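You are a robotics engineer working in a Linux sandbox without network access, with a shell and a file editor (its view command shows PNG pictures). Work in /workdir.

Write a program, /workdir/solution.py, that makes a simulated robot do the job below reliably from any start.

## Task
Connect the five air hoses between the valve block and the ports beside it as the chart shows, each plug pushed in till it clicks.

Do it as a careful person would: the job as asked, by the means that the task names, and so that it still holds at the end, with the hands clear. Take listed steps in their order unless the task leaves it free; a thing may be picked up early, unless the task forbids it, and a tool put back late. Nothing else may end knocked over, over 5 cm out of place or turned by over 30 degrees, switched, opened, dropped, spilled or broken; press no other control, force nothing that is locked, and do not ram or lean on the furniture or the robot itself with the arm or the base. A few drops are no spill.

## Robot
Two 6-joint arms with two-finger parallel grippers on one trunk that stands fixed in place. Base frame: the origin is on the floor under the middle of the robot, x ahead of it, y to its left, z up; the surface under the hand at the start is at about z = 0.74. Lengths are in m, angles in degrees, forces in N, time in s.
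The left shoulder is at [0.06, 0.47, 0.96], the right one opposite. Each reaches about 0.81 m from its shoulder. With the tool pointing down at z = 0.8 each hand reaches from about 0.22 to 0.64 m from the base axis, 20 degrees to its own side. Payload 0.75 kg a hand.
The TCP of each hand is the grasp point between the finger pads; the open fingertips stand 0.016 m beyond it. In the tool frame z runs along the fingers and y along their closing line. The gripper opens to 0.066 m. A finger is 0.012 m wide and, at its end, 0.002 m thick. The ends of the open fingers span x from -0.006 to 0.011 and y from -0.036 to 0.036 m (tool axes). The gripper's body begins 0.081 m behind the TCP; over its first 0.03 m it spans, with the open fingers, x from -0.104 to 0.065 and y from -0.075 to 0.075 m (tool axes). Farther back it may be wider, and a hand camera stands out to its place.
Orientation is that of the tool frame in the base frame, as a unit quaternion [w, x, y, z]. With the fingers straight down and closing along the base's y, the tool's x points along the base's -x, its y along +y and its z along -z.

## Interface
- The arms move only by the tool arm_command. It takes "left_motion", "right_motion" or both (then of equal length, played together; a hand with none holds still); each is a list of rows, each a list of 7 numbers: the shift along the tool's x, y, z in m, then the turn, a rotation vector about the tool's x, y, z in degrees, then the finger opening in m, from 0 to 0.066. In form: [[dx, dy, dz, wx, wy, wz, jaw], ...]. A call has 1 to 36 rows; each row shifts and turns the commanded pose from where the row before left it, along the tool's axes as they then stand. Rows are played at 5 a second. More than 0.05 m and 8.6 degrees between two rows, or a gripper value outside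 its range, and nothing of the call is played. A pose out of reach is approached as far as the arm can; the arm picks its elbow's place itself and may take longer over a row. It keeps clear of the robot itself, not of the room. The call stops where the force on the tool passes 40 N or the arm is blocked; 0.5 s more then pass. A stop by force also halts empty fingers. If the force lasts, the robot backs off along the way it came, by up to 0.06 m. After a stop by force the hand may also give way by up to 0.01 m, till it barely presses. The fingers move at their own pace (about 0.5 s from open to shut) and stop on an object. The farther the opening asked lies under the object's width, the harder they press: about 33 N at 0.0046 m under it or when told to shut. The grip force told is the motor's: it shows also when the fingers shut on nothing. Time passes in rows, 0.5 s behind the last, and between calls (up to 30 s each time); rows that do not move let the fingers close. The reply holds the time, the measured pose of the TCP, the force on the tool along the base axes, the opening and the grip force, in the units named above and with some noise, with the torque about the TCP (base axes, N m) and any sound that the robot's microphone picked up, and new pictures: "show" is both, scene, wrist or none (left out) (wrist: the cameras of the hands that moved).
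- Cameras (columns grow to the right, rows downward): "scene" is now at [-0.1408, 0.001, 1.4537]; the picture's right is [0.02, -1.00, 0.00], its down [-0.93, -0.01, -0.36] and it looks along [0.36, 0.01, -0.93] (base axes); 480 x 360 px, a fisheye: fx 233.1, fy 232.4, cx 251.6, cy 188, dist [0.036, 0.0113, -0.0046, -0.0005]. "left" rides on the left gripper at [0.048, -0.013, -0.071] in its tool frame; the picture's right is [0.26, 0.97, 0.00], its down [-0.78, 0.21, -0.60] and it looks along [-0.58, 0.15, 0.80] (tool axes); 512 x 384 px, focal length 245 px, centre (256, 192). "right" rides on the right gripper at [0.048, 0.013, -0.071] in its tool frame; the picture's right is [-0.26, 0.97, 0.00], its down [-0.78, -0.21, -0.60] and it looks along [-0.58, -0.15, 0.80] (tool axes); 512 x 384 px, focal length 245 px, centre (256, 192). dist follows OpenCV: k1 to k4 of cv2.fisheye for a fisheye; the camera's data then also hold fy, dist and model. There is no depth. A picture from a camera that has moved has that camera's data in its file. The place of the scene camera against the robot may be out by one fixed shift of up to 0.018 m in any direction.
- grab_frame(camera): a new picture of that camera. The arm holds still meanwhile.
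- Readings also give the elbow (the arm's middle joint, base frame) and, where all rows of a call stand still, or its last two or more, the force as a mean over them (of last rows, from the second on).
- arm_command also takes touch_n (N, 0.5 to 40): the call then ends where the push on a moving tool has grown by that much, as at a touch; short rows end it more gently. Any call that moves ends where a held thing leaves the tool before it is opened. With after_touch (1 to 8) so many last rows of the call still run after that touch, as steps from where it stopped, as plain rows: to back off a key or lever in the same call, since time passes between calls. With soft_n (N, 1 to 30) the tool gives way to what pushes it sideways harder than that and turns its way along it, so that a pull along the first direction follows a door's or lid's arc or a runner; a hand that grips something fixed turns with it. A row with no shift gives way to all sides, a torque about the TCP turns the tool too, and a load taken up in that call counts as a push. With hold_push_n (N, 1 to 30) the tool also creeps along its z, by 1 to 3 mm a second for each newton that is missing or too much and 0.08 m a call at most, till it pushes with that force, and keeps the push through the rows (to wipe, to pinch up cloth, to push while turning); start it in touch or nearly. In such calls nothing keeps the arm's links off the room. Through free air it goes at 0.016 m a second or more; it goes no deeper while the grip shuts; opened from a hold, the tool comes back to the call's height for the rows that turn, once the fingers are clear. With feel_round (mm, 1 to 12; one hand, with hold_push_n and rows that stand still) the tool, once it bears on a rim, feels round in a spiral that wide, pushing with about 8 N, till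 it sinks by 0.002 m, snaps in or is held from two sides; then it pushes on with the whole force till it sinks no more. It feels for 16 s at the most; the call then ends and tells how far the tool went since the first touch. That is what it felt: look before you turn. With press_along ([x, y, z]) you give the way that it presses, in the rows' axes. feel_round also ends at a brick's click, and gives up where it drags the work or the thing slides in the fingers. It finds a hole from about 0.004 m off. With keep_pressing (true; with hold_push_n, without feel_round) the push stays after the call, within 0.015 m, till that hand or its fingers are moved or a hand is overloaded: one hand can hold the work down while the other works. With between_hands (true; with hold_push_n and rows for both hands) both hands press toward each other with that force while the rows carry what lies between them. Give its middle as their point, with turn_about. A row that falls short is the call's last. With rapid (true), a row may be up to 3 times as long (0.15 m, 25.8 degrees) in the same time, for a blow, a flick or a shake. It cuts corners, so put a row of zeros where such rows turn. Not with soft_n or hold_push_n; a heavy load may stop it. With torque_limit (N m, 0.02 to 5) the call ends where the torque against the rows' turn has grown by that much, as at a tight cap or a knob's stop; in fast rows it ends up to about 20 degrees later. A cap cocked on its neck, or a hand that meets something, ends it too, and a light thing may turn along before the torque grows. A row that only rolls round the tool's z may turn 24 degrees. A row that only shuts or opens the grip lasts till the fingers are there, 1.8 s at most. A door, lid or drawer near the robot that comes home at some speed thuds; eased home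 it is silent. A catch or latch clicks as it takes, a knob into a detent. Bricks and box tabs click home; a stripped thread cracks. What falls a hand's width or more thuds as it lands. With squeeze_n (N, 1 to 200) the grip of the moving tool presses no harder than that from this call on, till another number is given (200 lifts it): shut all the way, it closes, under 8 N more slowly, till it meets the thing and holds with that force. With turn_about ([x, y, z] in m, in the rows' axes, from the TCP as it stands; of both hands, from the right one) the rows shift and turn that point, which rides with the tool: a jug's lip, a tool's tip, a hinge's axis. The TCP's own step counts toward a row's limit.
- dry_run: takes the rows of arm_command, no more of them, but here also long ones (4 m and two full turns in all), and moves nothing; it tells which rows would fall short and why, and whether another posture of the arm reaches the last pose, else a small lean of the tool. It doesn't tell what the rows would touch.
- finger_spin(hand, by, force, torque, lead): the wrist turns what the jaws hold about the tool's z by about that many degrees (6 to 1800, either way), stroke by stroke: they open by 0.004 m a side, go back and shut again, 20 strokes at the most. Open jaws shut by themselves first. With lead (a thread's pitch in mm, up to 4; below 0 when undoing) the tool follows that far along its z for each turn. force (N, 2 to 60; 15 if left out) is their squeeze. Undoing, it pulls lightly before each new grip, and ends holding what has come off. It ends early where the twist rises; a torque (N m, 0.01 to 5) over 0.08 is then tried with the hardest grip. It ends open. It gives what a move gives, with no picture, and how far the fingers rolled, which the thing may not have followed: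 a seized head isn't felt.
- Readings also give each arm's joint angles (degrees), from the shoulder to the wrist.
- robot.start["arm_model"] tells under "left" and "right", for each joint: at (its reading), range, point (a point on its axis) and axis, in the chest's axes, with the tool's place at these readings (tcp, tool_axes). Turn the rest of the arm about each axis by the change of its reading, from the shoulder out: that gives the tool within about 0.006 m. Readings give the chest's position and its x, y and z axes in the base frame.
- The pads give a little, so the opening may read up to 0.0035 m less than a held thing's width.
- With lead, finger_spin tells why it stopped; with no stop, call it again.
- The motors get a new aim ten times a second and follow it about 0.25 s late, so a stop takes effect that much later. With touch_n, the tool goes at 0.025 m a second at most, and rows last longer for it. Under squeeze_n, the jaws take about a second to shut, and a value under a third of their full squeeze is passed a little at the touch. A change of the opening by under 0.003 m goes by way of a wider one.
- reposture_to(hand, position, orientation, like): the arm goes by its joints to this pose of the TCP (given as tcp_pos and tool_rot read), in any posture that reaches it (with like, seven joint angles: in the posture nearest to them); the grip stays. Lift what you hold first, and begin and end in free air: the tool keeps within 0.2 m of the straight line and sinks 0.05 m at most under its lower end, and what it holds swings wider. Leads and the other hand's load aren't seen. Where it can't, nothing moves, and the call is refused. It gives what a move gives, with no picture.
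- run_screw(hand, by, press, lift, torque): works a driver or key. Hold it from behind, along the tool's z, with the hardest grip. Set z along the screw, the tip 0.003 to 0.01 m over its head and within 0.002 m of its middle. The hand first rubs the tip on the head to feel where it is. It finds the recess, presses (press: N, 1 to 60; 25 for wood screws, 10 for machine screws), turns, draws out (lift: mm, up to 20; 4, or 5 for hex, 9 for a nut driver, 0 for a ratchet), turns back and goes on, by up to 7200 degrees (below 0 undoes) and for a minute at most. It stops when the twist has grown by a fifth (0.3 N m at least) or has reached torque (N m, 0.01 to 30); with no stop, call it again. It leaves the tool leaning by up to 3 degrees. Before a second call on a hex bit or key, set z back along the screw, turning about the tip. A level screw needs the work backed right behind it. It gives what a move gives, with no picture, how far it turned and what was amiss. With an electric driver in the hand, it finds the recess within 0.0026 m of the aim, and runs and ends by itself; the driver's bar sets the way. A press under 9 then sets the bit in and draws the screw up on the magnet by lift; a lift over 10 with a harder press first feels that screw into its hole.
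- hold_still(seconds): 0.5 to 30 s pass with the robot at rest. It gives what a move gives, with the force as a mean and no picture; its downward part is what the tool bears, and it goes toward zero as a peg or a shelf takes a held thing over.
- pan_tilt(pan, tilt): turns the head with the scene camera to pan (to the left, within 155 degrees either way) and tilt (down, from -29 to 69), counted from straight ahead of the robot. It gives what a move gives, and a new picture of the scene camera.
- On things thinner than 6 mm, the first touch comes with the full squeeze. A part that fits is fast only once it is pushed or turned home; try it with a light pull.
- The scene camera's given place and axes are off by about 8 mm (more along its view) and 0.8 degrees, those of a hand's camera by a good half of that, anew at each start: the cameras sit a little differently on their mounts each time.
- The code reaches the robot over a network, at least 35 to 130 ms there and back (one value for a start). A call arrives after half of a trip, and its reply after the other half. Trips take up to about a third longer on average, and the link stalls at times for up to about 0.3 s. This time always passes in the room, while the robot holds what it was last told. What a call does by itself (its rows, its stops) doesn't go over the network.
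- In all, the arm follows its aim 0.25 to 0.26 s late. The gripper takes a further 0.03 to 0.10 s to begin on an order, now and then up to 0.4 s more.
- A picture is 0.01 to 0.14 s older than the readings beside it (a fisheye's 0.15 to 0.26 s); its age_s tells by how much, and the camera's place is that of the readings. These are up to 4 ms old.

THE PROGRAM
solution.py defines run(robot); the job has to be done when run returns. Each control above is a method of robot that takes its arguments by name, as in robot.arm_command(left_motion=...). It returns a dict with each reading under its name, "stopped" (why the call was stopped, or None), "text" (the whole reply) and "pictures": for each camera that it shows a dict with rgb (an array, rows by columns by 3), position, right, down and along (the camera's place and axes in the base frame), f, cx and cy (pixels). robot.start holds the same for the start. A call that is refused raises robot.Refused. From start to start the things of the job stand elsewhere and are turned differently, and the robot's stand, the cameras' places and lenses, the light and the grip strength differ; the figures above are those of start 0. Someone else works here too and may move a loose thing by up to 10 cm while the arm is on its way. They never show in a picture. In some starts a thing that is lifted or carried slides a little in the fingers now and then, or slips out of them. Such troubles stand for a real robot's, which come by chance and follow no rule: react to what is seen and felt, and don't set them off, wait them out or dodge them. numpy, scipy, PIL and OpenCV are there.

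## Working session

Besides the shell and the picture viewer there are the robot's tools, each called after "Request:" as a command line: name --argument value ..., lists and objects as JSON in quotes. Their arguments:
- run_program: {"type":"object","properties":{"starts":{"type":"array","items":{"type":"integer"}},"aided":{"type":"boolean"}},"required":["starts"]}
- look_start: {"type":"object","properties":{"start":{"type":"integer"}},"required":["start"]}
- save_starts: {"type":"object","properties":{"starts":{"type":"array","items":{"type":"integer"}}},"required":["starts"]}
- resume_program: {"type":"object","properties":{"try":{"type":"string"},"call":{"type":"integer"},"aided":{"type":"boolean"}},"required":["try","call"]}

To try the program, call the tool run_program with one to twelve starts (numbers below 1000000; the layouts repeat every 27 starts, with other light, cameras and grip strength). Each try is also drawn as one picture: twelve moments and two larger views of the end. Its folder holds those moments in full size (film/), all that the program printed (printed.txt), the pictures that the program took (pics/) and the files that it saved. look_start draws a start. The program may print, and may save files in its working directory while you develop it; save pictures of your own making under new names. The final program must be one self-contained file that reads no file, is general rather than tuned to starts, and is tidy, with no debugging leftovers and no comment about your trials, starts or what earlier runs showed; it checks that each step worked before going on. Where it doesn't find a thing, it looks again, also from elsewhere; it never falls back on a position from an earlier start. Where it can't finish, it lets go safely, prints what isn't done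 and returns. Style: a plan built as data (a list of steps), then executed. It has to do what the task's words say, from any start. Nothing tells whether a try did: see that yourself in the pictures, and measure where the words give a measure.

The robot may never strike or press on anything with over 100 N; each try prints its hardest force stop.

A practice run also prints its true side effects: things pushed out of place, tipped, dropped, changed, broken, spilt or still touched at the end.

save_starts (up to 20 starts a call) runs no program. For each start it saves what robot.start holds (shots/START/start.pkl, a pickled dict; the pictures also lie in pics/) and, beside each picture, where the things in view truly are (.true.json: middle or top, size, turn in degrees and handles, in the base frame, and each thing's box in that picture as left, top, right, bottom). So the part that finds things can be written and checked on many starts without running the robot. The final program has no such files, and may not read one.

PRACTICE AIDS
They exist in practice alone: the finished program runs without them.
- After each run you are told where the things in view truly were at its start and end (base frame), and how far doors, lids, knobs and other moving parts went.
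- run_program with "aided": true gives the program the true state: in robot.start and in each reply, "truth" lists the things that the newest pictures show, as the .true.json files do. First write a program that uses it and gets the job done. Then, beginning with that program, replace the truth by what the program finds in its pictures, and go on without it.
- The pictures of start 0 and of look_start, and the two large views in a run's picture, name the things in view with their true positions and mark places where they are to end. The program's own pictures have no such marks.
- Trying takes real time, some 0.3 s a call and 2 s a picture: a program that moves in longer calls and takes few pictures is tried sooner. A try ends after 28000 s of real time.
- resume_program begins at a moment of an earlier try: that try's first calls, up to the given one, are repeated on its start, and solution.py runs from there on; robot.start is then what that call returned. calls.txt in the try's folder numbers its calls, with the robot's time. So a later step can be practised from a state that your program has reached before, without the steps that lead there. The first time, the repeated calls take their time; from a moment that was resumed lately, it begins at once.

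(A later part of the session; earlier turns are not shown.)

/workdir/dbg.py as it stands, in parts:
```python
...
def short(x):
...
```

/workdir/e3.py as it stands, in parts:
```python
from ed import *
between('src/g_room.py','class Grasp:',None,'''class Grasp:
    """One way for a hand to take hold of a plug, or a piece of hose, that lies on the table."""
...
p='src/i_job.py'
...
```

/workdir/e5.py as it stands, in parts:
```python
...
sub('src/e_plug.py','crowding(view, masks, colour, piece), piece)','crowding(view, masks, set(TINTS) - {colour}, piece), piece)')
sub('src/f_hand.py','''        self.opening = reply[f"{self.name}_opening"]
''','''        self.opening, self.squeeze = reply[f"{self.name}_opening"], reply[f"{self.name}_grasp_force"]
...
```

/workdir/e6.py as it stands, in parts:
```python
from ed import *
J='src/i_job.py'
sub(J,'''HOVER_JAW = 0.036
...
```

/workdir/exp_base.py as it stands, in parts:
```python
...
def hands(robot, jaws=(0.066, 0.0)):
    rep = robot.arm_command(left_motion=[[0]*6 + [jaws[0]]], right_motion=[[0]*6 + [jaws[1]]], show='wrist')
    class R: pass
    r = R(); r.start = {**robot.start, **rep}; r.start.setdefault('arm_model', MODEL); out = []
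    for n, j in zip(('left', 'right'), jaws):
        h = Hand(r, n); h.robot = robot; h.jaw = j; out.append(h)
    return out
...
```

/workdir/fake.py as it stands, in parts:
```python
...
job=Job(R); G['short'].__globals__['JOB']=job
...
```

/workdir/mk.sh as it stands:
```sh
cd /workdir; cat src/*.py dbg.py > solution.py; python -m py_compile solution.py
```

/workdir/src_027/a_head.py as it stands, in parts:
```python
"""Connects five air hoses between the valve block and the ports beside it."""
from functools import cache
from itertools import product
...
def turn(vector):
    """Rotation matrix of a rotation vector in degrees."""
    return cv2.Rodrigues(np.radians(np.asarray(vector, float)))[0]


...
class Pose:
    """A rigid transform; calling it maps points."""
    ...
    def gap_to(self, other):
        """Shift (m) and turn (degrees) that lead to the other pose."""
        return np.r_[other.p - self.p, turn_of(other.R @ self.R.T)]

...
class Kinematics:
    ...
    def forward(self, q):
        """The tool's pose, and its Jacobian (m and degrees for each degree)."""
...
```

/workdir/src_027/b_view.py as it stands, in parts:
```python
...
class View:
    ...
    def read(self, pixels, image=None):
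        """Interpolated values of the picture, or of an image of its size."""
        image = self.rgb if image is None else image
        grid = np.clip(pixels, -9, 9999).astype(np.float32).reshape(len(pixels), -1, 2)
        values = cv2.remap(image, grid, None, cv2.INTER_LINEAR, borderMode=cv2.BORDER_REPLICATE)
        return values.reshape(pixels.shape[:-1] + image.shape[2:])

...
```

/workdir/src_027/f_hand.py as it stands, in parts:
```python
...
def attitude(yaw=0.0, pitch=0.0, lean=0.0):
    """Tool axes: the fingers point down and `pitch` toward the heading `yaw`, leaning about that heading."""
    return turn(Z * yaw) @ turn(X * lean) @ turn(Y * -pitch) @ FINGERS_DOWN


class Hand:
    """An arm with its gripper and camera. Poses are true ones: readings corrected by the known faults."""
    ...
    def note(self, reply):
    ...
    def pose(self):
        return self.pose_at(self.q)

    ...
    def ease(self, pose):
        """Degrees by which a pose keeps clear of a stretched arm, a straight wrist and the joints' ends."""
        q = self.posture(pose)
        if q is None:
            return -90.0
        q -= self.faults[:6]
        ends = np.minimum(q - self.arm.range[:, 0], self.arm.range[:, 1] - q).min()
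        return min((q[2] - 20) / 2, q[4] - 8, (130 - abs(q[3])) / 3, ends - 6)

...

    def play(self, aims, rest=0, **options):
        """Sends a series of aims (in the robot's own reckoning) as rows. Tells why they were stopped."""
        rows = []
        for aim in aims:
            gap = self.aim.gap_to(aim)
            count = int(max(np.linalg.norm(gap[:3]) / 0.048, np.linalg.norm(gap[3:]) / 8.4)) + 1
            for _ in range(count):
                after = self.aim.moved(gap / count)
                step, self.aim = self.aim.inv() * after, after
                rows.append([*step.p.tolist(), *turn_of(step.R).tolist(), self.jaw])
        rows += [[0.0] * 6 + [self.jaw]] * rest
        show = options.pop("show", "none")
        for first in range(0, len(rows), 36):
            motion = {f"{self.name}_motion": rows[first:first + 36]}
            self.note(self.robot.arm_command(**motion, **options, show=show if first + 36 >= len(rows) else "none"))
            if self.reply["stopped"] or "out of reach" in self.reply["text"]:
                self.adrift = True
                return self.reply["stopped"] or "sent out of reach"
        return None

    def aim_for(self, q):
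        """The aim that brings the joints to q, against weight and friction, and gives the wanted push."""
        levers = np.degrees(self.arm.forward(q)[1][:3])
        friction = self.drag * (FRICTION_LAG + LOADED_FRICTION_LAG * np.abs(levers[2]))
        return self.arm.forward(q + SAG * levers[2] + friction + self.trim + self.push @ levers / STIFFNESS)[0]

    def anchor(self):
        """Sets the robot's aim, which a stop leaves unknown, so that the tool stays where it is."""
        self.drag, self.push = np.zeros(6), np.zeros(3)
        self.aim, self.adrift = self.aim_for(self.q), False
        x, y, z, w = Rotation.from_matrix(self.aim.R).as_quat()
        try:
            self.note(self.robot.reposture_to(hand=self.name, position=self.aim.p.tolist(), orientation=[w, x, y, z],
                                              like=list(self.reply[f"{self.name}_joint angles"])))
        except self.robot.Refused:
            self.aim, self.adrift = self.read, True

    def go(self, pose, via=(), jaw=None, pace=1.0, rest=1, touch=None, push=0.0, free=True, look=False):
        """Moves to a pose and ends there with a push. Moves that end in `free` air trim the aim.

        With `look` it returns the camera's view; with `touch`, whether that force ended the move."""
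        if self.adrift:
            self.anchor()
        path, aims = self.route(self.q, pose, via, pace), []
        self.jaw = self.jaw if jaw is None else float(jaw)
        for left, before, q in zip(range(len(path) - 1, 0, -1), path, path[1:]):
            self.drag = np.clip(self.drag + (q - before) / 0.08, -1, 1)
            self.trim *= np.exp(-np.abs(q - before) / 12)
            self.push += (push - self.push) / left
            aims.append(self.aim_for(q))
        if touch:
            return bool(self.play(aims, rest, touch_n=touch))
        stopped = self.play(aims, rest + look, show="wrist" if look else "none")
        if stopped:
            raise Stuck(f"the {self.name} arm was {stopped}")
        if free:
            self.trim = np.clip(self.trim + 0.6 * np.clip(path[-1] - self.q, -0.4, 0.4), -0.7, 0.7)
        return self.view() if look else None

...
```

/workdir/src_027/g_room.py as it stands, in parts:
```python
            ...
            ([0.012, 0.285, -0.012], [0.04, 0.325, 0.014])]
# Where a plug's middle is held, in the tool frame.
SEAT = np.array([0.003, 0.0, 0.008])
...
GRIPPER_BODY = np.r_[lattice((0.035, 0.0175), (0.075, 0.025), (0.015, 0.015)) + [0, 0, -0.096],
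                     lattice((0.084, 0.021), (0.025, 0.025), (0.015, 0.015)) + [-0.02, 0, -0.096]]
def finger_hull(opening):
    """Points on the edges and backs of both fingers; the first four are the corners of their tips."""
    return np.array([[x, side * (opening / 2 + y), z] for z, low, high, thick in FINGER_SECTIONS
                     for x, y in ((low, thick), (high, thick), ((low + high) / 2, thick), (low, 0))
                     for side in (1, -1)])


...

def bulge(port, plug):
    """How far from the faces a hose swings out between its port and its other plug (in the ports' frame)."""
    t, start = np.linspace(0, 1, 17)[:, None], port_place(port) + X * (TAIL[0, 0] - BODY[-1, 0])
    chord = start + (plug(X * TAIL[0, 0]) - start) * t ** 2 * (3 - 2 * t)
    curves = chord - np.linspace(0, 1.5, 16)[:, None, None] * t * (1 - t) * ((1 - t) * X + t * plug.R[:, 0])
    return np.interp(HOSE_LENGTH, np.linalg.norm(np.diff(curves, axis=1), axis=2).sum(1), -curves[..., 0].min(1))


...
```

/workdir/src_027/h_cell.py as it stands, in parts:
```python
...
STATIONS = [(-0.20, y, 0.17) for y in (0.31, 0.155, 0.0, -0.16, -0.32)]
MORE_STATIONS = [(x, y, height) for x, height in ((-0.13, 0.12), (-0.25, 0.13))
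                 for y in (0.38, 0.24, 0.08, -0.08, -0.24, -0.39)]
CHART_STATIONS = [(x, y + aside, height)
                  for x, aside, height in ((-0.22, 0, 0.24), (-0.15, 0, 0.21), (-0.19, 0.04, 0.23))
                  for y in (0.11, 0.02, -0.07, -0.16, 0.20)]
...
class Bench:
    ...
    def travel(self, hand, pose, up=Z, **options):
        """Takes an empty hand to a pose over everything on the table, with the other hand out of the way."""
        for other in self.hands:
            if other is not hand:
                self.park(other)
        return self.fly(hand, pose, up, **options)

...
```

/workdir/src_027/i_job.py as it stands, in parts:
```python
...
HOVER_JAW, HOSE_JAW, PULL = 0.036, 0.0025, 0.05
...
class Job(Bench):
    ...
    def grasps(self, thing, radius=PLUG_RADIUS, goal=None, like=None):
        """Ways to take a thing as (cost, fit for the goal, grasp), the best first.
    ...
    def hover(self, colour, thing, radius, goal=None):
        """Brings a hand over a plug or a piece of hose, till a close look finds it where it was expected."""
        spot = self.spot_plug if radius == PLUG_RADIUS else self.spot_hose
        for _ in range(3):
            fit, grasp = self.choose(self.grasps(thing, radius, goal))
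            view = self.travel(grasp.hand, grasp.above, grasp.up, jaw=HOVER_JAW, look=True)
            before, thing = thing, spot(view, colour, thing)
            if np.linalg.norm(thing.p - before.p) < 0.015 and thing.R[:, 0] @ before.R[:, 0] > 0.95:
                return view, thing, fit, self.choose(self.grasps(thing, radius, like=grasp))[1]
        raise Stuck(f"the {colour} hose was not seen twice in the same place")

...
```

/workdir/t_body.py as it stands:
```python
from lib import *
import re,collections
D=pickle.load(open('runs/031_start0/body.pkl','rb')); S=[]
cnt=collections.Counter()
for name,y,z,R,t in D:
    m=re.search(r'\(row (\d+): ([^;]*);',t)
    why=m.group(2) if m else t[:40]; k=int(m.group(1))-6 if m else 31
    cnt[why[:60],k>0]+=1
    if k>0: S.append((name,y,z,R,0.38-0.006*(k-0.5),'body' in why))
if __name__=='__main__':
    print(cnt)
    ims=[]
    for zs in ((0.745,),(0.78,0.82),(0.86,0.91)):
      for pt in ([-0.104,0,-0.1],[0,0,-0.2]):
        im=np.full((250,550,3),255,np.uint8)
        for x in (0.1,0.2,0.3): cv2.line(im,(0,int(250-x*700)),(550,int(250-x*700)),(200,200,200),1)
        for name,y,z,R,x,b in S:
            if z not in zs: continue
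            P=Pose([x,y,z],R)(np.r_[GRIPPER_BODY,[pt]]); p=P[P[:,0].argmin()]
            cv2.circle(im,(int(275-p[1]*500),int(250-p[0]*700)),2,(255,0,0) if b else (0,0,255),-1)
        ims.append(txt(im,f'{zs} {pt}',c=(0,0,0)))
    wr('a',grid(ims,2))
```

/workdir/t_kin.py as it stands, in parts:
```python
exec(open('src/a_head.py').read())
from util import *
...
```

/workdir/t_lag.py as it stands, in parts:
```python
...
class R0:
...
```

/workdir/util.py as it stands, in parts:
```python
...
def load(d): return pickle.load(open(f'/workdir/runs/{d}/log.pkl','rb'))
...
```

View /workdir/v/a.png

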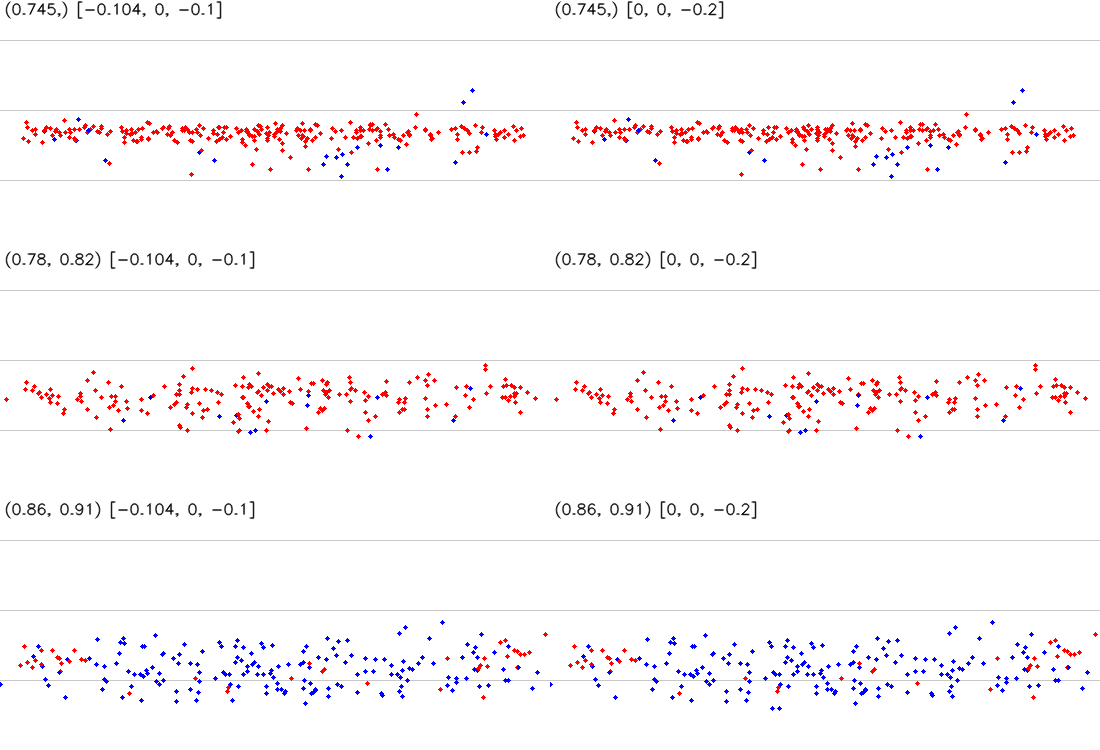

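```bash
cd /workdir && python - <<'E'
from t_body import *
B=[Pose([x,y,z],R) for n,y,z,R,x,b in S if b and (z<0.85)]
F=[Pose([x,y,z],R) for n,y,z,R,x,b in S if not b and x<0.2]
pts=np.r_[GRIPPER_BODY,finger_hull(0.03)]
def gap(P,xf,zt):
    o=P[...,[0,2]]-[xf,zt]; return (np.linalg.norm(np.maximum(o,0),axis=-1)+np.minimum(o.max(-1),0)).min(-1)
def gap2(P,xf,zt): return (P[...,[0,2]]-[xf,zt]).max(-1).min(-1)
for nm,pp in (('all',pts),('body',GRIPPER_BODY)):
  PB=np.array([p(pp) for p in B]); PF=np.array([p(pp) for p in F])
  for g in (gap,gap2):
    best=sorted((g(PB,xf,zt).std()+(abs(g(PB,xf,zt).mean()) if g is gap2 else 0),xf,zt) for xf in np.arange(0.1,0.19,0.005) for zt in np.arange(0.78,0.92,0.005))[0]
    v=g(PB,*best[1:]); print(nm,g.__name__,np.round(best,4),np.percentile(v,[0,5,25,50,75,95,99,100]).round(4),np.percentile(g(PF,*best[1:]),[0,5,50]).round(3))
H=[(n,round(y,2),z,round(x,3)) for n,y,z,R,x,b in S if b and z>0.85 and x>0.225]; print(H)
E
```

```text
all gap [0.0097 0.185  0.87  ] [-0.0451 -0.0307 -0.0215 -0.0149 -0.0087  0.0004  0.0069  0.008 ] [-0.038 -0.018 -0.001]
all gap2 [0.0099 0.17   0.855 ] [-0.0301 -0.0157 -0.0065  0.0001  0.0063  0.0154  0.0219  0.023 ] [-0.023 -0.003  0.014]
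body gap [0.0131 0.185  0.905 ] [-0.0768 -0.0413 -0.0284 -0.0205 -0.0133 -0.0005  0.0106  0.0331] [-0.068 -0.043  0.032]
body gap2 [0.0131 0.165  0.88  ] [-0.0519 -0.0207 -0.0077  0.0001  0.0069  0.0231  0.0321  0.0472] [-0.043 -0.018  0.054]
[('left', 0.48, np.float64(0.86), 0.239), ('right', -0.41, np.float64(0.86), 0.227), ('left', 0.4, np.float64(0.86), 0.233), ('left', 0.38, np.float64(0.86), 0.233), ('right', -0.47, np.float64(0.86), 0.227), ('right', -0.49, np.float64(0.86), 0.227), ('left', 0.43, np.float64(0.86), 0.227), ('right', -0.44, np.float64(0.86), 0.227), ('right', -0.46, np.float64(0.86), 0.251), ('left', 0.44, np.float64(0.86), 0.245), ('right', -0.48, np.float64(0.86), 0.269)]
```

```bash
cd /workdir && grep -B7 -A2 "out of reach" runs/021_start11/out.txt | cut -c1-200 | head -24; python - <<'E'
from util import *
L=load('021_start11')
for i,(n,k,r) in enumerate(L):
    if 'out of reach' in r.get('text',''): print(i,[l for l in r['text'].split('\n') if 'reach' in l], r['left_tcp_pos'], r['right_tcp_pos'])
E
grep -h " go -> *off" runs/02[457]*/out.txt | cut -c1-120 | head -20
```

```text
 523  search_from -> (-0.2 0.155) 
 524  search_from -> (-0.2 0.31) 
 526  search_from -> (-0.2 0) y0.72<-266 -72 7.6 h62 t-0>
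 527  search_from -> (-0.2 -0.16) 
 528  search_from -> (-0.2 -0.32) 
 528  pick (yellow <-266 -72 7.6 h62 t-0> (4 1))
 528    choose -> (True G(r f0 p22 l-16 j29 room196 ease10))
  trouble: the right arm was sent out of reach
 529  let_go ()
 532  search_from -> (-0.2 0) y0.74<-266 -72 7.7 h63 t-0>
529 ["right hand out of reach, approached as far as the arm can: row 17 (row 17: the arm would meet the robot's body; short by 0.014 m and 2.0 degrees)"] [0.2978, 0.3857, 0.9774] [0.2172, -0.1272, 0.8447]
 491    go ->  off[58.1 -8.6 12.1] 6 F[28.8  5.2  0.9] open0.0047 q[ 54.  27. 109.  -2.  39.  45.] want[ 61.  28. 110.  
  31  go ->  off[-3.5  1.1  7.3] 1 F[-4.4 -6.5 -1.9] open0.0659
  90  go ->  off[-3.   1.4  7.4] 1 F[-3.7 -6.6 -1.6] open0.0659
 321  go ->  off[-0.9  0.4  8.8] 1 F[-3.7 -6.7 -1.7] open0.0659
 333  go ->  off[-2.2 -1.8 -6.9] 1 F[-3.9  6.9 -1.4] open0.0659
 344  go ->  off[-2.7 -1.8 -7. ] 1 F[-3.3  5.7 -0.7] open0.0659
 360  go ->  off[-3.3 -2.8 -6.2] 1 F[-3.5  6.8 -1.8] open0.0659
 381  go ->  off[-2.  -2.6 -7.9] 1 F[-3.8  6.2 -1.6] open0.0659
 544  go ->  off[  0.3  -1.5 -10.2] 1 F[-3.4  5.8 -1.8] open0.0659
 610    go ->  off[-3.  -0.2 -8.4] 1 F[-5.9  3.8  0.5] open0.0659
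 449  go ->  off[ 4.   2.3 -5.5] 2 F[ 3.1 -1.3 -0.1] open0.0661
 484  go ->  off[ 5.2  1.2 -5.4] 2 F[ 4.2 -1.  -0.4] open0.0661
 532      go ->  off[-8.7  7.3 -0. ] 1 F[-7.  -3.6 -0.3] open0.0036
 558  go ->  off[ 4.9  2.1 -5.7] 1 F[ 2.9 -1.2 -0.8] open0.0661
 702    go ->  off[ -0.7   0.9 -10.1] 1 F[-3.5  2.   0.7] open0.0661
 703    go ->  off[-0.1  2.8 -9.2] 1 F[-5.4  4.5  1. ] open0.0661
 704    go ->  off[-1.2 -1.  -9.8] 1 F[-3.8  3.   0.9] open0.0661
 705    go ->  off[-0.3  1.4 -9.9] 1 F[-5.7  6.8 -0.3] open0.0661
 706    go ->  off[ 3.   1.6 -6.2] 1 F[ 3.1 -1.2  1. ] open0.0661
  29    go ->  off[-3.4 -1.2  6. ] 0 F[-1.9 -4.4 -2.2] open0.0661
```

```bash
cd /workdir && grep -l "off\[ -0.7   0.9 -10.1\]" runs/02*/out.txt; python - <<'E'
def sub(f,a,b):
    s=open(f).read(); assert s.count(a)==1,(f,a,s.count(a)); open(f,'w').write(s.replace(a,b))
f='src/f_hand.py'
sub(f,'''keeps clear of a stretched arm, a straight wrist and the joints' ends."""''','''keeps clear of a stretched arm, a straight wrist, the joints' ends and the trunk."""''')
sub(f,'''(130 - abs(q[3])) / 3, ends - 6)''','''(130 - abs(q[3])) / 3, ends - 6, 400 * trunk_gap(self.arm.forward(q)[0]))''')
sub(f,'''                self.adrift = True
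                return self.reply''','''                self.aim, self.adrift = self.read, True
                return self.reply''')
sub(f,'''        """Sets the robot's aim, which a stop leaves unknown, so that the tool stays where it is."""
        self.drag, self.push = np.zeros(6), np.zeros(3)
        self.aim, self.adrift = self.aim_for(self.q), False
        x, y, z, w = Rotation.from_matrix(self.aim.R).as_quat()
        try:
            self.note(self.robot.reposture_to(hand=self.name, position=self.aim.p.tolist(), orientation=[w, x, y, z],
                                              like=list(self.reply[f"{self.name}_joint angles"])))
        except self.robot.Refused:
            self.aim, self.adrift = self.read, True
''','''        """Sets the robot's aim, which a move that falls short leaves unknown, so that the tool stays where it is."""
        self.drag, self.push = np.zeros(6), np.zeros(3)
        aim = self.aim_for(self.q)
        x, y, z, w = Rotation.from_matrix(aim.R).as_quat()
        with suppress(self.robot.Refused):
            self.note(self.robot.reposture_to(hand=self.name, position=aim.p.tolist(), orientation=[w, x, y, z],
                                              like=list(self.reply[f"{self.name}_joint angles"])))
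            self.aim, self.adrift = aim, False
''')
sub(f,'''        if touch:
            return bool(self.play(aims, rest, touch_n=touch))
        stopped = self.play(aims, rest + look, show="wrist" if look else "none")
        if stopped:
''','''        stopped = self.play(aims, rest + look, "wrist" if look else "none", **({"touch_n": touch} if touch else {}))
        self.adrift |= free and np.linalg.norm(pose.p - self.pose.p) > 0.006
        if touch:
            return bool(stopped)
        if stopped:
''')
sub(f,'''def play(self, aims, rest=0, **options):''','''def play(self, aims, rest=0, show="none", **options):''')
sub(f,'''        show = options.pop("show", "none")\n''','')
sub('src/a_head.py','from functools','from contextlib import suppress\nfrom functools')
f='src/g_room.py'
sub(f,'''# Where a plug's middle is held''','''# The front (x) and the top (z) of the trunk's beam, with the berth that the robot gives it.
TRUNK = (0.185, 0.87)
# Where a plug's middle is held''')
sub(f,'''def bulge(port''','''def trunk_gap(tool):
    """By how much the gripper stays before or over the trunk."""
    return (tool(np.r_[GRIPPER_BODY, finger_hull(0.03)])[:, ::2] - TRUNK).max(1).min()


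def bulge(port''')
sub('src/i_job.py','''            view = self.travel(grasp.hand, grasp.above, grasp.up, jaw=HOVER_JAW, look=True)
''','''            grasp.hand.anchor()
            view = self.travel(grasp.hand, grasp.above, grasp.up, jaw=HOVER_JAW, look=True)
''')
E
sh mk.sh; awk 'length>120' src/*.py; cat t_smoke.py | head -40
```

```text
runs/027_start121/out.txt
exec(open('fake.py').read().split("if __name__")[0])
import t_v
job.panel=None
V=[v for v in t_v.views('020_start22',['survey'])]
print([(v.call,len(v.taken)) for v in V][-45:])
import cv2
ims=[]
for upto in (30,250,430,470):
    for v in [v for v in V if v.call<upto][-8:]:
        job.panel=Pose(v.panel.p,v.panel.R); job.taken=v.taken; v.masks=None
        job.travel=lambda *a,**k:v
        job.look_down(v.station)
    for c,port in (('white','1'),('green','BLOW'),('yellow','4'),('red','3')):
        t=time.time(); print(upto,c,short(job.hose_end(c,port_place(port))),round(time.time()-t,2),end=' | ')
    print(job.taken)
job.holder=job.hands[0]; job.holder.jaw=.0025; job.held=Pose([-.04,0,0.008],attitude().T)
t=time.time(); print(short(job.free_places('green',job.panel*Pose([-.17,.05,-.037],turn(Z*90)))[:3]),time.time()-t)
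h=job.hands[1]; q=h.joints_for(h.rest); print(h.route(q,Pose([.48,-.03,.835],attitude(5,0)),[h.rest.p,[.48,-.03,.91]]).round()[-7:])
```

```bash
cd /workdir && python - <<'E'
from t_lag import *
L=load('027_start121')
name='right'
h=Hand(R0(L[0][2]),name); aim=h.read
for i,(n,k,r) in enumerate(L):
    rep=n=='reposture_to' and k['hand']==name
    if rep:
        w,x,y,z=k['orientation']; aim=Pose(k['position'],Rotation.from_quat([x,y,z,w]).as_matrix())
    rows=k.get(name+'_motion')
    if not rows and not rep: continue
    g0=9
    for row in rows or []: aim=aim*Pose(row[:3],turn(row[3:6])); g0=min(g0,trunk_gap(aim))
    h.note(r); g=aim.gap_to(h.read)
    if np.linalg.norm(h.read.p-h.rest.p)<.02 and rows and len(rows)>5 or g0<0 or rep: print(i,'rep' if rep else '',(g[:3]*1000).round(0),'gap%.0f'%(g0*1000) if g0<0 else '',end=' | ')
E
cat fake.py | head -30
```

```text
1 rep [-1. -0. -9.]  | 19  [ 1. -2. -3.]  | 32  [ 1. -0. -5.]  | 72 rep [ -6.  -3. -10.]  | 83  [-1. -0. -5.]  | 93  [ 0. -1. -4.]  | 125  [ 0. -0. -3.]  | 159  [-2. -1. -4.]  | 192  [ 0.  1. -3.]  | 225  [ 1.  2. -4.]  | 260  [ 1.  3. -4.]  | 279  [-3. -6. -4.] gap-7 | 280  [-4. -4.  1.] gap-19 | 281  [-4. -4.  1.] gap-18 | 282 rep [-3. -5. -8.]  | 285  [-2. -1. -7.]  | 331 rep [ -4.  -4. -13.]  | 342  [ 1. -0. -6.]  | 346  [ 1.  1. -5.]  | 367  [-1.  1. -6.]  | 371  [-1.  1. -5.]  | 384 rep [ -7.  -4. -12.]  | 385  [ 1. -0. -6.]  | 389  [ 1.  0. -5.]  | 400 rep [ -5.  -4. -13.]  | 411  [ 1.  0. -5.]  | 428  [-0.  2. -4.]  | 447  [-1.  1. -4.]  | 465  [-1.  0. -3.]  | 469  [ -2.  -6. -11.] gap-2 | 470  [-3. -1. -6.] gap-9 | 471  [ -4.  -5. -11.] gap-7 | 472  [ -4.  -4. -10.] gap-2 | 473  [-3. -4. -9.] gap-1 | 482  [ 2.  1. -4.]  | 539  [ 3.  0. -5.]  | 555  [ 3. -1. -3.]  | 617  [ 2.  4. -0.]  | 647  [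 3.  1. -2.]  | 701  [-1.  2. -2.]  | 715  [ 1.  2. -2.]  | # kinematic stand-in for smoke tests of the planners
import runpy,pickle,time,numpy as np
G=runpy.run_path('/workdir/solution.py'); globals().update({k:v for k,v in G.items() if k[0]!='_'})
class R: start=pickle.load(open('/workdir/shots/4/start.pkl','rb')); Refused=KeyError
job=Job(R); G['short'].__globals__['JOB']=job
if __name__=='__main__':
  for off in ((0,0),(.05,-.15),(0,.1)):
    job.panel=Pose([.511+off[0],-.02+off[1],.785]); print(off)
    for port in (): print('  ',port,[[short(job.best_roll(h,port,Pose(SEAT,attitude(0,p).T))) for p in (22,32,42)] for h in job.hands])
    for x,y,hd,goal in ((-.015,.08,82,('1',1)),(-.013,.31,90,None),(-.02,-.1,-90,None),(-.24,.3,90,('4',1)),(-.1,-.15,-90,('2',-1)),(-.12,-.35,-90,('SUCK',-1))):
        t=time.time(); o=job.grasps(job.panel*Pose([x,y,-.037],turn(Z*hd)),goal=goal); print('  ',x,y,goal,short(o[:1]),short(job.grasps(job.panel*Pose([x,y-.04,-.039],turn(Z*hd)),.003)[:1]),round(time.time()-t,1))
```

```bash
cd /workdir && cat > t_trunk.py <<'E'
exec(open('fake.py').read().split("if __name__")[0])
job.panel=Pose([.511,-.02,.785])
for x in (-.277,-.26,-.24,-.22):
    for y,hd in ((-.3,-90),(-.14,-128),(0,60),(.1,0),(.2,180),(.3,90)):
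        t=time.time(); o=job.grasps(job.panel*Pose([x,y,-.037],turn(Z*hd)),goal=('4',1) if hd>=0 else ('EJECT',-1))
        print(x,y,hd,short(o[:1]),short(job.grasps(job.panel*Pose([x,y,-.039],turn(Z*hd)),.003)[:1]),round(time.time()-t,1))
for st,p in [(s,0) for s in STATIONS+MORE_STATIONS+[(-.25,.1,.12)]]+[(s,24) for s in CHART_STATIONS]:
    pl=job.panel(st); h=job.hands[int(pl[1]<0)]; print(round(h.ease(Pose(pl,attitude(-10*h.side,p)))),end=' ')
print([round(h.ease(h.rest)) for h in job.hands])
E
python t_trunk.py
```

```text
-0.277 -0.3 -90 ((1.92 True G(r f0 p22 l-32 j29 room140 ease11))) ((1.54 False G(r f0 p0 l-24 j19 room156 ease7))) 1.0
-0.277 -0.14 -128 ((1.44 True G(r f0 p22 l-24 j29 room141 ease11))) ((1.7 False G(r f0 p18 l-24 j19 room144 ease9))) 1.3
-0.277 0 60 ((5.78 False G(r f0 p-12 l24 j29 room143 ease7))) ((1.78 False G(r f0 p-12 l24 j19 room144 ease7))) 1.3
-0.277 0.1 0 ((5.24 False G(l f180 p42 l0 j29 room149 ease12))) ((1.31 False G(l f0 p-12 l0 j19 room146 ease3))) 1.3
-0.277 0.2 180 ((3.81 True G(l f0 p42 l32 j29 room149 ease6))) ((1.81 False G(l f180 p-12 l0 j19 room146 ease3))) 1.6
-0.277 0.3 90 ((3.85 True G(l f0 p42 l32 j29 room145 ease6))) ((1.54 False G(l f0 p0 l24 j19 room156 ease7))) 1.2
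-0.26 -0.3 -90 ((1.24 True G(r f0 p22 l-16 j29 room152 ease6))) ((1.06 False G(r f0 p0 l-16 j19 room153 ease8))) 1.1
-0.26 -0.14 -128 ((1.44 True G(r f0 p22 l-24 j29 room124 ease12))) ((1.7 False G(r f0 p18 l-24 j19 room127 ease13))) 1.5
-0.26 0 60 ((2.07 True G(r f0 p22 l32 j29 room145 ease6))) ((1.3 False G(l f0 p-12 l16 j19 room138 ease8))) 1.4
-0.26 0.1 0 ((4.34 False G(l f0 p-12 l0 j29 room129 ease10))) ((0.34 False G(l f0 p-12 l0 j19 room129 ease10))) 1.4
-0.26 0.2 180 ((3.98 True G(l f0 p32 l32 j29 room142 ease8))) ((0.84 False G(l f180 p-12 l0 j19 room129 ease10))) 1.5
-0.26 0.3 90 ((3.02 True G(l f0 p42 l24 j29 room140 ease7))) ((1.06 False G(l f0 p0 l16 j19 room153 ease8))) 1.1
-0.24 -0.3 -90 ((0.48 True G(r f0 p22 l-8 j29 room150 ease9))) ((0.58 False G(r f0 p0 l-8 j19 room149 ease10))) 1.2
-0.24 -0.14 -128 ((1.44 True G(r f0 p22 l-24 j29 room104 ease12))) ((0.84 False G(r f180 p-12 l0 j19 room139 ease8))) 1.1
-0.24 0 60 ((1.44 True G(r f0 p22 l24 j29 room137 ease9))) ((0.622 False G(r f0 p-12 l0 j19 room144 ease6))) 1.4
-0.24 0.1 0 ((4.1 False G(l f0 p0 l0 j29 room131 ease10))) ((0.1 False G(l f0 p0 l0 j19 room131 ease10))) 1.3
-0.24 0.2 180 ((4.28 True G(l f0 p32 l32 j29 room122 ease6))) ((0.6 False G(l f180 p0 l0 j19 room131 ease10))) 1.5
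-0.24 0.3 90 ((2.06 True G(l f0 p42 l8 j29 room150 ease7))) ((0.58 False G(l f0 p0 l8 j19 room149 ease10))) 1.1
-0.22 -0.3 -90 ((0 True G(r f0 p22 l0 j29 room142 ease12))) ((0.1 False G(r f0 p0 l0 j19 room143 ease12))) 1.2
-0.22 -0.14 -128 ((1.44 True G(r f0 p22 l-24 j29 room84 ease12))) ((0.6 False G(r f180 p0 l0 j19 room132 ease11))) 1.3
-0.22 0 60 ((0.554 True G(r f0 p22 l8 j29 room141 ease7))) ((0.1 False G(l f0 p0 l0 j19 room134 ease10))) 1.6
-0.22 0.1 0 ((1.26 True G(r f0 p22 l0 j29 room159 ease2))) ((0.1 False G(l f0 p0 l0 j19 room111 ease18))) 1.3
-0.22 0.2 180 ((4.25 False G(l f0 p10 l0 j29 room140 ease6))) ((0.26 False G(l f0 p18 l0 j19 room124 ease13))) 1.4
-0.22 0.3 90 ((1.58 True G(l f0 p42 l0 j29 room142 ease9))) ((0.1 False G(l f0 p0 l0 j19 room143 ease12))) 1.1
43 36 20 40 43 43 40 22 28 43 43 24 24 24 24 24 24 23 35 22 35 37 37 33 20 33 37 37 37 28 29 37 37 [43, 43]
```

```bash
cd /workdir && sh mk.sh && cp -r src src_032
```

```text
(no output)
```

Request:
run_program --starts '[144,130,145,146,148,151,152,171]' --aided true

```text
start 144: the program ran to its end; ended at 2282 s after 935 calls; force stops 0; side effects: none; picture: runs/032_start144/film.png
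truly, at the start (base frame, m): blue air hose middle [0.48, 0.098, 0.743]; blue hose plug middle [0.496, 0.33, 0.748], turned 176.0 degrees; blue hose plug middle [0.465, -0.135, 0.748], turned 176.0 degrees; white air hose middle [0.484, -0.045, 0.743]; white hose plug middle [0.498, 0.188, 0.748], turned 176.0 degrees; white hose plug middle [0.468, -0.278, 0.748], turned 176.0 degrees; red air hose middle [0.379, -0.128, 0.744]; red hose plug middle [0.344, 0.102, 0.748], turned -167.0 degrees; red hose plug middle [0.404, -0.36, 0.748], turned -174.0 degrees; green air hose middle [0.305, -0.1, 0.743]; green hose plug middle [0.318, 0.132, 0.748], turned 177.0 degrees; green hose plug middle [0.291, -0.333, 0.748], turned 176.0 degrees; yellow air hose middle [0.35, 0.049, 0.744]; yellow hose plug middle [0.417, 0.271, 0.748], turned 165.0 degrees; yellow hose plug middle [0.246, -0.157, 0.748], turned 142.0 degrees
truly, at the end (base frame, m): blue air hose middle [0.391, 0.128, 0.758]; blue hose plug middle [0.499, 0.245, 0.785], turned 90.0 degrees; blue hose plug middle [0.499, 0.025, 0.784], turned -85.0 degrees; white air hose middle [0.405, -0.077, 0.765]; white hose plug middle [0.499, 0.069, 0.785], turned 92.0 degrees; red air hose middle [0.385, 0.051, 0.764]; red hose plug middle [0.499, 0.155, 0.785], turned 90.0 degrees; red hose plug middle [0.499, -0.02, 0.785], turned -90.0 degrees; green air hose middle [0.381, -0.189, 0.761]; green hose plug middle [0.499, -0.11, 0.785], turned 90.0 degrees; yellow air hose middle [0.427, -0.15, 0.769]; yellow hose plug middle [0.499, -0.065, 0.785], turned 89.0 degrees; yellow hose plug middle [0.498, -0.324, 0.785], turned -91.0 degrees; red-banded pack middle [0.307, -0.574, 0.765], turned 0.0 degrees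; blue-banded pack middle [0.392, -0.574, 0.765], turned 0.0 degrees; yellow-banded pack middle [0.477, -0.574, 0.765], turned 0.0 degrees

start 130: the program ran to its end; ended at 1162 s after 529 calls; force stops 0; side effects: none; picture: runs/032_start130/film.png
truly, at the start (base frame, m): blue air hose middle [0.455, -0.076, 0.743]; blue hose plug middle [0.467, 0.153, 0.748], turned 165.0 degrees; blue hose plug middle [0.466, -0.307, 0.748], turned 179.0 degrees; white air hose middle [0.445, -0.153, 0.744]; white hose plug middle [0.496, 0.074, 0.748], turned 168.0 degrees; white hose plug middle [0.402, -0.382, 0.748], turned 168.0 degrees; red air hose middle [0.478, 0.041, 0.743]; red hose plug middle [0.473, 0.274, 0.748], turned -179.0 degrees; red hose plug middle [0.483, -0.192, 0.748], turned 179.0 degrees; green air hose middle [0.417, -0.026, 0.743]; green hose plug middle [0.417, 0.207, 0.748], turned -180.0 degrees; green hose plug middle [0.399, -0.257, 0.748], turned 169.0 degrees; yellow air hose middle [0.283, 0.054, 0.743]; yellow hose plug middle [0.276, 0.287, 0.748], turned -178.0 degrees; yellow hose plug middle [0.29, -0.179, 0.748], turned -178.0 degrees
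truly, at the end (base frame, m): blue air hose middle [0.39, 0.13, 0.76]; blue hose plug middle [0.499, 0.025, 0.785], turned -90.0 degrees; white air hose middle [0.395, -0.063, 0.761]; white hose plug middle [0.499, 0.07, 0.785], turned 90.0 degrees; red air hose middle [0.382, 0.067, 0.761]; red hose plug middle [0.499, 0.155, 0.785], turned 90.0 degrees; red hose plug middle [0.499, -0.02, 0.785], turned -90.0 degrees; green air hose middle [0.386, -0.209, 0.76]; green hose plug middle [0.499, -0.11, 0.785], turned -83.0 degrees; yellow air hose middle [0.393, -0.196, 0.765]; yellow hose plug middle [0.499, -0.065, 0.785], turned 90.0 degrees; yellow hose plug middle [0.499, -0.325, 0.785], turned -90.0 degrees; red-banded pack middle [0.307, -0.574, 0.765], turned 0.0 degrees; blue-banded pack middle [0.392, -0.574, 0.765], turned 0.0 degrees; yellow-banded pack middle [0.477, -0.574, 0.765], turned 0.0 degrees; five-cup stack middle [0.52, 0.63, 0.773], turned -115.0 degrees

start 145: the program ran to its end; ended at 1313 s after 575 calls; force stops 0; side effects: none; picture: runs/032_start145/film.png
truly, at the start (base frame, m): blue air hose middle [0.48, -0.031, 0.743]; blue hose plug middle [0.479, 0.202, 0.748], turned -180.0 degrees; blue hose plug middle [0.48, -0.264, 0.748], turned -180.0 degrees; white air hose middle [0.436, -0.159, 0.743]; white hose plug middle [0.419, 0.073, 0.748], turned -176.0 degrees; white hose plug middle [0.454, -0.392, 0.748], turned -176.0 degrees; red air hose middle [0.372, 0.033, 0.744]; red hose plug middle [0.368, 0.263, 0.748], turned -171.0 degrees; red hose plug middle [0.327, -0.193, 0.748], turned 168.0 degrees; green air hose middle [0.343, -0.097, 0.744]; green hose plug middle [0.257, 0.116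, 0.748], turned -142.0 degrees; green hose plug middle [0.382, -0.325, 0.748], turned -173.0 degrees; yellow air hose middle [0.311, 0.014, 0.743]; yellow hose plug middle [0.327, 0.246, 0.748], turned 178.0 degrees; yellow hose plug middle [0.294, -0.218, 0.748], turned 176.0 degrees
truly, at the end (base frame, m): blue air hose middle [0.388, 0.143, 0.761]; blue hose plug middle [0.499, 0.025, 0.785], turned -90.0 degrees; white air hose middle [0.395, -0.063, 0.761]; white hose plug middle [0.499, 0.07, 0.785], turned 90.0 degrees; red air hose middle [0.42, 0.078, 0.794]; red hose plug middle [0.499, 0.155, 0.785], turned 4.0 degrees; red hose plug middle [0.499, -0.02, 0.785], turned -81.0 degrees; green air hose middle [0.381, -0.18, 0.761]; green hose plug middle [0.499, -0.11, 0.785], turned 89.0 degrees; green hose plug middle [0.499, -0.26, 0.785], turned -90.0 degrees; yellow air hose middle [0.393, -0.196, 0.764]; yellow hose plug middle [0.499, -0.065, 0.785], turned 90.0 degrees; yellow hose plug middle [0.499, -0.325, 0.785], turned -90.0 degrees; red-banded pack middle [0.307, -0.574, 0.765], turned 0.0 degrees; blue-banded pack middle [0.392, -0.575, 0.765], turned 0.0 degrees; yellow-banded pack middle [0.477, -0.574, 0.765], turned 0.0 degrees

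start 146: the program ran to its end; ended at 1251 s after 540 calls; force stops 0; side effects: none; picture: runs/032_start146/film.png
truly, at the start (base frame, m): blue air hose middle [0.456, 0.044, 0.743]; blue hose plug middle [0.469, 0.276, 0.748], turned 176.0 degrees; blue hose plug middle [0.44, -0.188, 0.748], turned 171.0 degrees; white air hose middle [0.45, -0.181, 0.744]; white hose plug middle [0.411, 0.048, 0.748], turned -178.0 degrees; white hose plug middle [0.497, -0.409, 0.748], turned -169.0 degrees; red air hose middle [0.434, -0.062, 0.745]; red hose plug middle [0.498, 0.157, 0.748], turned 180.0 degrees; red hose plug middle [0.34, -0.275, 0.748], turned 158.0 degrees; green air hose middle [0.374, -0.211, 0.743]; green hose plug middle [0.338, 0.019, 0.748], turned -173.0 degrees; green hose plug middle [0.41, -0.441, 0.748], turned -172.0 degrees; yellow air hose middle [0.374, -0.079, 0.743]; yellow hose plug middle [0.338, 0.15, 0.748], turned -168.0 degrees; yellow hose plug middle [0.431, -0.304, 0.748], turned -165.0 degrees
truly, at the end (base frame, m): blue air hose middle [0.389, 0.081, 0.76]; blue hose plug middle [0.499, 0.195, 0.785], turned 90.0 degrees; blue hose plug middle [0.499, -0.025, 0.785], turned -90.0 degrees; white air hose middle [0.407, -0.136, 0.763]; white hose plug middle [0.499, 0.02, 0.785], turned 87.0 degrees; white hose plug middle [0.499, -0.244, 0.785], turned -91.0 degrees; red air hose middle [0.394, -0.01, 0.761]; red hose plug middle [0.499, 0.105, 0.785], turned 90.0 degrees; red hose plug middle [0.499, -0.07, 0.785], turned -90.0 degrees; green air hose middle [0.382, -0.227, 0.76]; green hose plug middle [0.499, -0.31, 0.785], turned -90.0 degrees; yellow air hose middle [0.394, -0.246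, 0.763]; yellow hose plug middle [0.499, -0.115, 0.785], turned 90.0 degrees; yellow hose plug middle [0.499, -0.375, 0.785], turned -90.0 degrees; red-banded pack middle [0.307, -0.624, 0.765], turned 0.0 degrees; blue-banded pack middle [0.392, -0.624, 0.765], turned 0.0 degrees

start 148: the program ran to its end; ended at 1489 s after 646 calls; force stops 0; side effects: none; picture: runs/032_start148/film.png
truly, at the start (base frame, m): blue air hose middle [0.489, -0.082, 0.743]; blue hose plug middle [0.485, 0.151, 0.748], turned -178.0 degrees; blue hose plug middle [0.493, -0.315, 0.748], turned -179.0 degrees; white air hose middle [0.409, 0.027, 0.743]; white hose plug middle [0.417, 0.258, 0.748], turned -180.0 degrees; white hose plug middle [0.359, -0.197, 0.748], turned 157.0 degrees; red air hose middle [0.369, 0.006, 0.743]; red hose plug middle [0.359, 0.239, 0.748], turned -178.0 degrees; red hose plug middle [0.377, -0.227, 0.748], turned -177.0 degrees; green air hose middle [0.427, -0.177, 0.743]; green hose plug middle [0.372, -0.404, 0.748], turned 166.0 degrees; yellow air hose middle [0.284, 0.028, 0.743]; yellow hose plug middle [0.278, 0.261, 0.748], turned -179.0 degrees; yellow hose plug middle [0.289, -0.205, 0.748], turned -179.0 degrees
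truly, at the end (base frame, m): blue air hose middle [0.388, 0.136, 0.76]; blue hose plug middle [0.499, 0.025, 0.785], turned -90.0 degrees; white air hose middle [0.398, -0.064, 0.761]; white hose plug middle [0.499, 0.07, 0.785], turned 90.0 degrees; red air hose middle [0.441, 0.005, 0.764]; red hose plug middle [0.499, 0.155, 0.785], turned 90.0 degrees; red hose plug middle [0.499, -0.02, 0.785], turned -90.0 degrees; green air hose middle [0.39, -0.173, 0.755]; green hose plug middle [0.499, -0.11, 0.785], turned 89.0 degrees; yellow air hose middle [0.393, -0.194, 0.763]; yellow hose plug middle [0.499, -0.065, 0.785], turned 90.0 degrees; yellow hose plug middle [0.499, -0.325, 0.785], turned -90.0 degrees; red-banded pack middle [0.307, -0.574, 0.765], turned 0.0 degrees; blue-banded pack middle [0.392, -0.576, 0.765], turned 1.0 degrees; yellow-banded pack middle [0.477, -0.574, 0.765], turned 0.0 degrees; green-banded pack middle [0.562, -0.574, 0.765], turned 0.0 degrees

start 151: the program ran to its end; ended at 1134 s after 523 calls; force stops 0; side effects: none; picture: runs/032_start151/film.png
truly, at the start (base frame, m): blue air hose middle [0.477, 0.029, 0.745]; blue hose plug middle [0.491, 0.261, 0.748], turned 176.0 degrees; blue hose plug middle [0.474, -0.205, 0.748], turned 179.0 degrees; white air hose middle [0.434, -0.061, 0.743]; white hose plug middle [0.462, 0.163, 0.748], turned 156.0 degrees; white hose plug middle [0.453, -0.291, 0.748], turned 179.0 degrees; red air hose middle [0.359, 0.085, 0.743]; red hose plug middle [0.34, 0.318, 0.748], turned -175.0 degrees; red hose plug middle [0.378, -0.147, 0.748], turned -175.0 degrees; green air hose middle [0.343, -0.033, 0.743]; green hose plug middle [0.319, 0.199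, 0.748], turned -174.0 degrees; green hose plug middle [0.368, -0.264, 0.748], turned -174.0 degrees; yellow air hose middle [0.282, 0.076, 0.743]; yellow hose plug middle [0.299, 0.308, 0.748], turned 176.0 degrees; yellow hose plug middle [0.264, -0.157, 0.748], turned 176.0 degrees
truly, at the end (base frame, m): blue air hose middle [0.387, 0.186, 0.763]; blue hose plug middle [0.499, 0.075, 0.785], turned -90.0 degrees; white air hose middle [0.395, -0.01, 0.759]; white hose plug middle [0.499, 0.12, 0.784], turned 90.0 degrees; red air hose middle [0.383, 0.104, 0.762]; red hose plug middle [0.499, 0.205, 0.785], turned 90.0 degrees; red hose plug middle [0.499, 0.03, 0.785], turned -90.0 degrees; green air hose middle [0.381, -0.136, 0.76]; green hose plug middle [0.499, -0.06, 0.785], turned 90.0 degrees; yellow air hose middle [0.393, -0.145, 0.765]; yellow hose plug middle [0.499, -0.015, 0.785], turned 90.0 degrees; yellow hose plug middle [0.499, -0.275, 0.785], turned -90.0 degrees; red-banded pack middle [0.307, -0.524, 0.765], turned 0.0 degrees; blue-banded pack middle [0.392, -0.524, 0.765], turned 0.0 degrees; yellow-banded pack middle [0.477, -0.524, 0.765], turned 0.0 degrees; green-banded pack middle [0.562, -0.524, 0.765], turned 0.0 degrees

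start 152: the program ran to its end; ended at 1098 s after 508 calls; force stops 0; side effects: none; picture: runs/032_start152/film.png
truly, at the start (base frame, m): blue air hose middle [0.492, 0.17, 0.743]; blue hose plug middle [0.504, 0.403, 0.748], turned 176.0 degrees; blue hose plug middle [0.491, -0.063, 0.748], turned -178.0 degrees; white air hose middle [0.475, -0.043, 0.744]; white hose plug middle [0.501, 0.188, 0.748], turned 175.0 degrees; white hose plug middle [0.453, -0.275, 0.748], turned 175.0 degrees; red air hose middle [0.433, 0.06, 0.743]; red hose plug middle [0.465, 0.286, 0.748], turned -179.0 degrees; red hose plug middle [0.335, -0.147, 0.748], turned 146.0 degrees; green air hose middle [0.361, 0.1, 0.743]; green hose plug middle [0.384, 0.332, 0.748], turned 176.0 degrees; green hose plug middle [0.31, -0.125, 0.748], turned 159.0 degrees; yellow air hose middle [0.274, 0.183, 0.743]; yellow hose plug middle [0.265, 0.416, 0.748], turned -178.0 degrees; yellow hose plug middle [0.283, -0.05, 0.748], turned -178.0 degrees
truly, at the end (base frame, m): blue air hose middle [0.404, 0.217, 0.758]; blue hose plug middle [0.499, 0.125, 0.785], turned -90.0 degrees; white air hose middle [0.409, 0.013, 0.759]; white hose plug middle [0.499, 0.17, 0.785], turned 90.0 degrees; white hose plug middle [0.499, -0.095, 0.785], turned -90.0 degrees; red air hose middle [0.424, 0.159, 0.765]; red hose plug middle [0.499, 0.08, 0.785], turned -90.0 degrees; green air hose middle [0.394, -0.116, 0.765]; green hose plug middle [0.499, -0.01, 0.785], turned -90.0 degrees; yellow air hose middle [0.393, -0.099, 0.766]; yellow hose plug middle [0.498, 0.035, 0.785], turned 90.0 degrees; red-banded pack middle [0.307, -0.474, 0.765], turned 0.0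 degrees; blue-banded pack middle [0.392, -0.474, 0.765], turned 0.0 degrees; yellow-banded pack middle [0.477, -0.474, 0.765], turned 0.0 degrees; green-banded pack middle [0.562, -0.474, 0.765], turned 0.0 degrees; order carton left bottom flap middle [0.335, -0.71, 0.749], turned to 0.0 degrees (shut 90.0, open 0.0)
truly, parts that move: order carton left bottom flap turns from 90 (shut) to 0 (open) degrees: 0 at the start, 0 to 0 on the way, 0 at the end

start 171: the program ran to its end; ended at 1815 s after 724 calls; force stops 0; side effects: none; picture: runs/032_start171/film.png
truly, at the start (base frame, m): blue air hose middle [0.48, 0.098, 0.743]; blue hose plug middle [0.496, 0.33, 0.748], turned 176.0 degrees; blue hose plug middle [0.465, -0.135, 0.748], turned 176.0 degrees; white air hose middle [0.484, -0.045, 0.743]; white hose plug middle [0.498, 0.188, 0.748], turned 176.0 degrees; white hose plug middle [0.468, -0.278, 0.748], turned 176.0 degrees; red air hose middle [0.379, -0.128, 0.744]; red hose plug middle [0.344, 0.102, 0.748], turned -167.0 degrees; red hose plug middle [0.404, -0.36, 0.748], turned -174.0 degrees; green air hose middle [0.305, -0.1, 0.743]; green hose plug middle [0.318, 0.132, 0.748], turned 177.0 degrees; green hose plug middle [0.291, -0.333, 0.748], turned 176.0 degrees; yellow air hose middle [0.35, 0.049, 0.744]; yellow hose plug middle [0.417, 0.271, 0.748], turned 165.0 degrees; yellow hose plug middle [0.246, -0.157, 0.748], turned 142.0 degrees
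truly, at the end (base frame, m): blue air hose middle [0.416, 0.1, 0.761]; blue hose plug middle [0.499, 0.025, 0.785], turned -89.0 degrees; white air hose middle [0.441, -0.058, 0.774]; white hose plug middle [0.499, 0.07, 0.785], turned 90.0 degrees; red air hose middle [0.385, 0.061, 0.76]; red hose plug middle [0.499, 0.155, 0.785], turned 90.0 degrees; red hose plug middle [0.499, -0.02, 0.785], turned -90.0 degrees; green air hose middle [0.382, -0.177, 0.76]; green hose plug middle [0.499, -0.11, 0.785], turned 89.0 degrees; green hose plug middle [0.499, -0.26, 0.785], turned -90.0 degrees; yellow air hose middle [0.394, -0.195, 0.762]; yellow hose plug middle [0.499, -0.065, 0.785], turned 89.0 degrees; yellow hose plug middle [0.499, -0.325, 0.785], turned -90.0 degrees; red-banded pack middle [0.307, -0.574, 0.765], turned 0.0 degrees; blue-banded pack middle [0.392, -0.574, 0.765], turned 0.0 degrees; yellow-banded pack middle [0.477, -0.574, 0.765], turned 0.0 degrees
```

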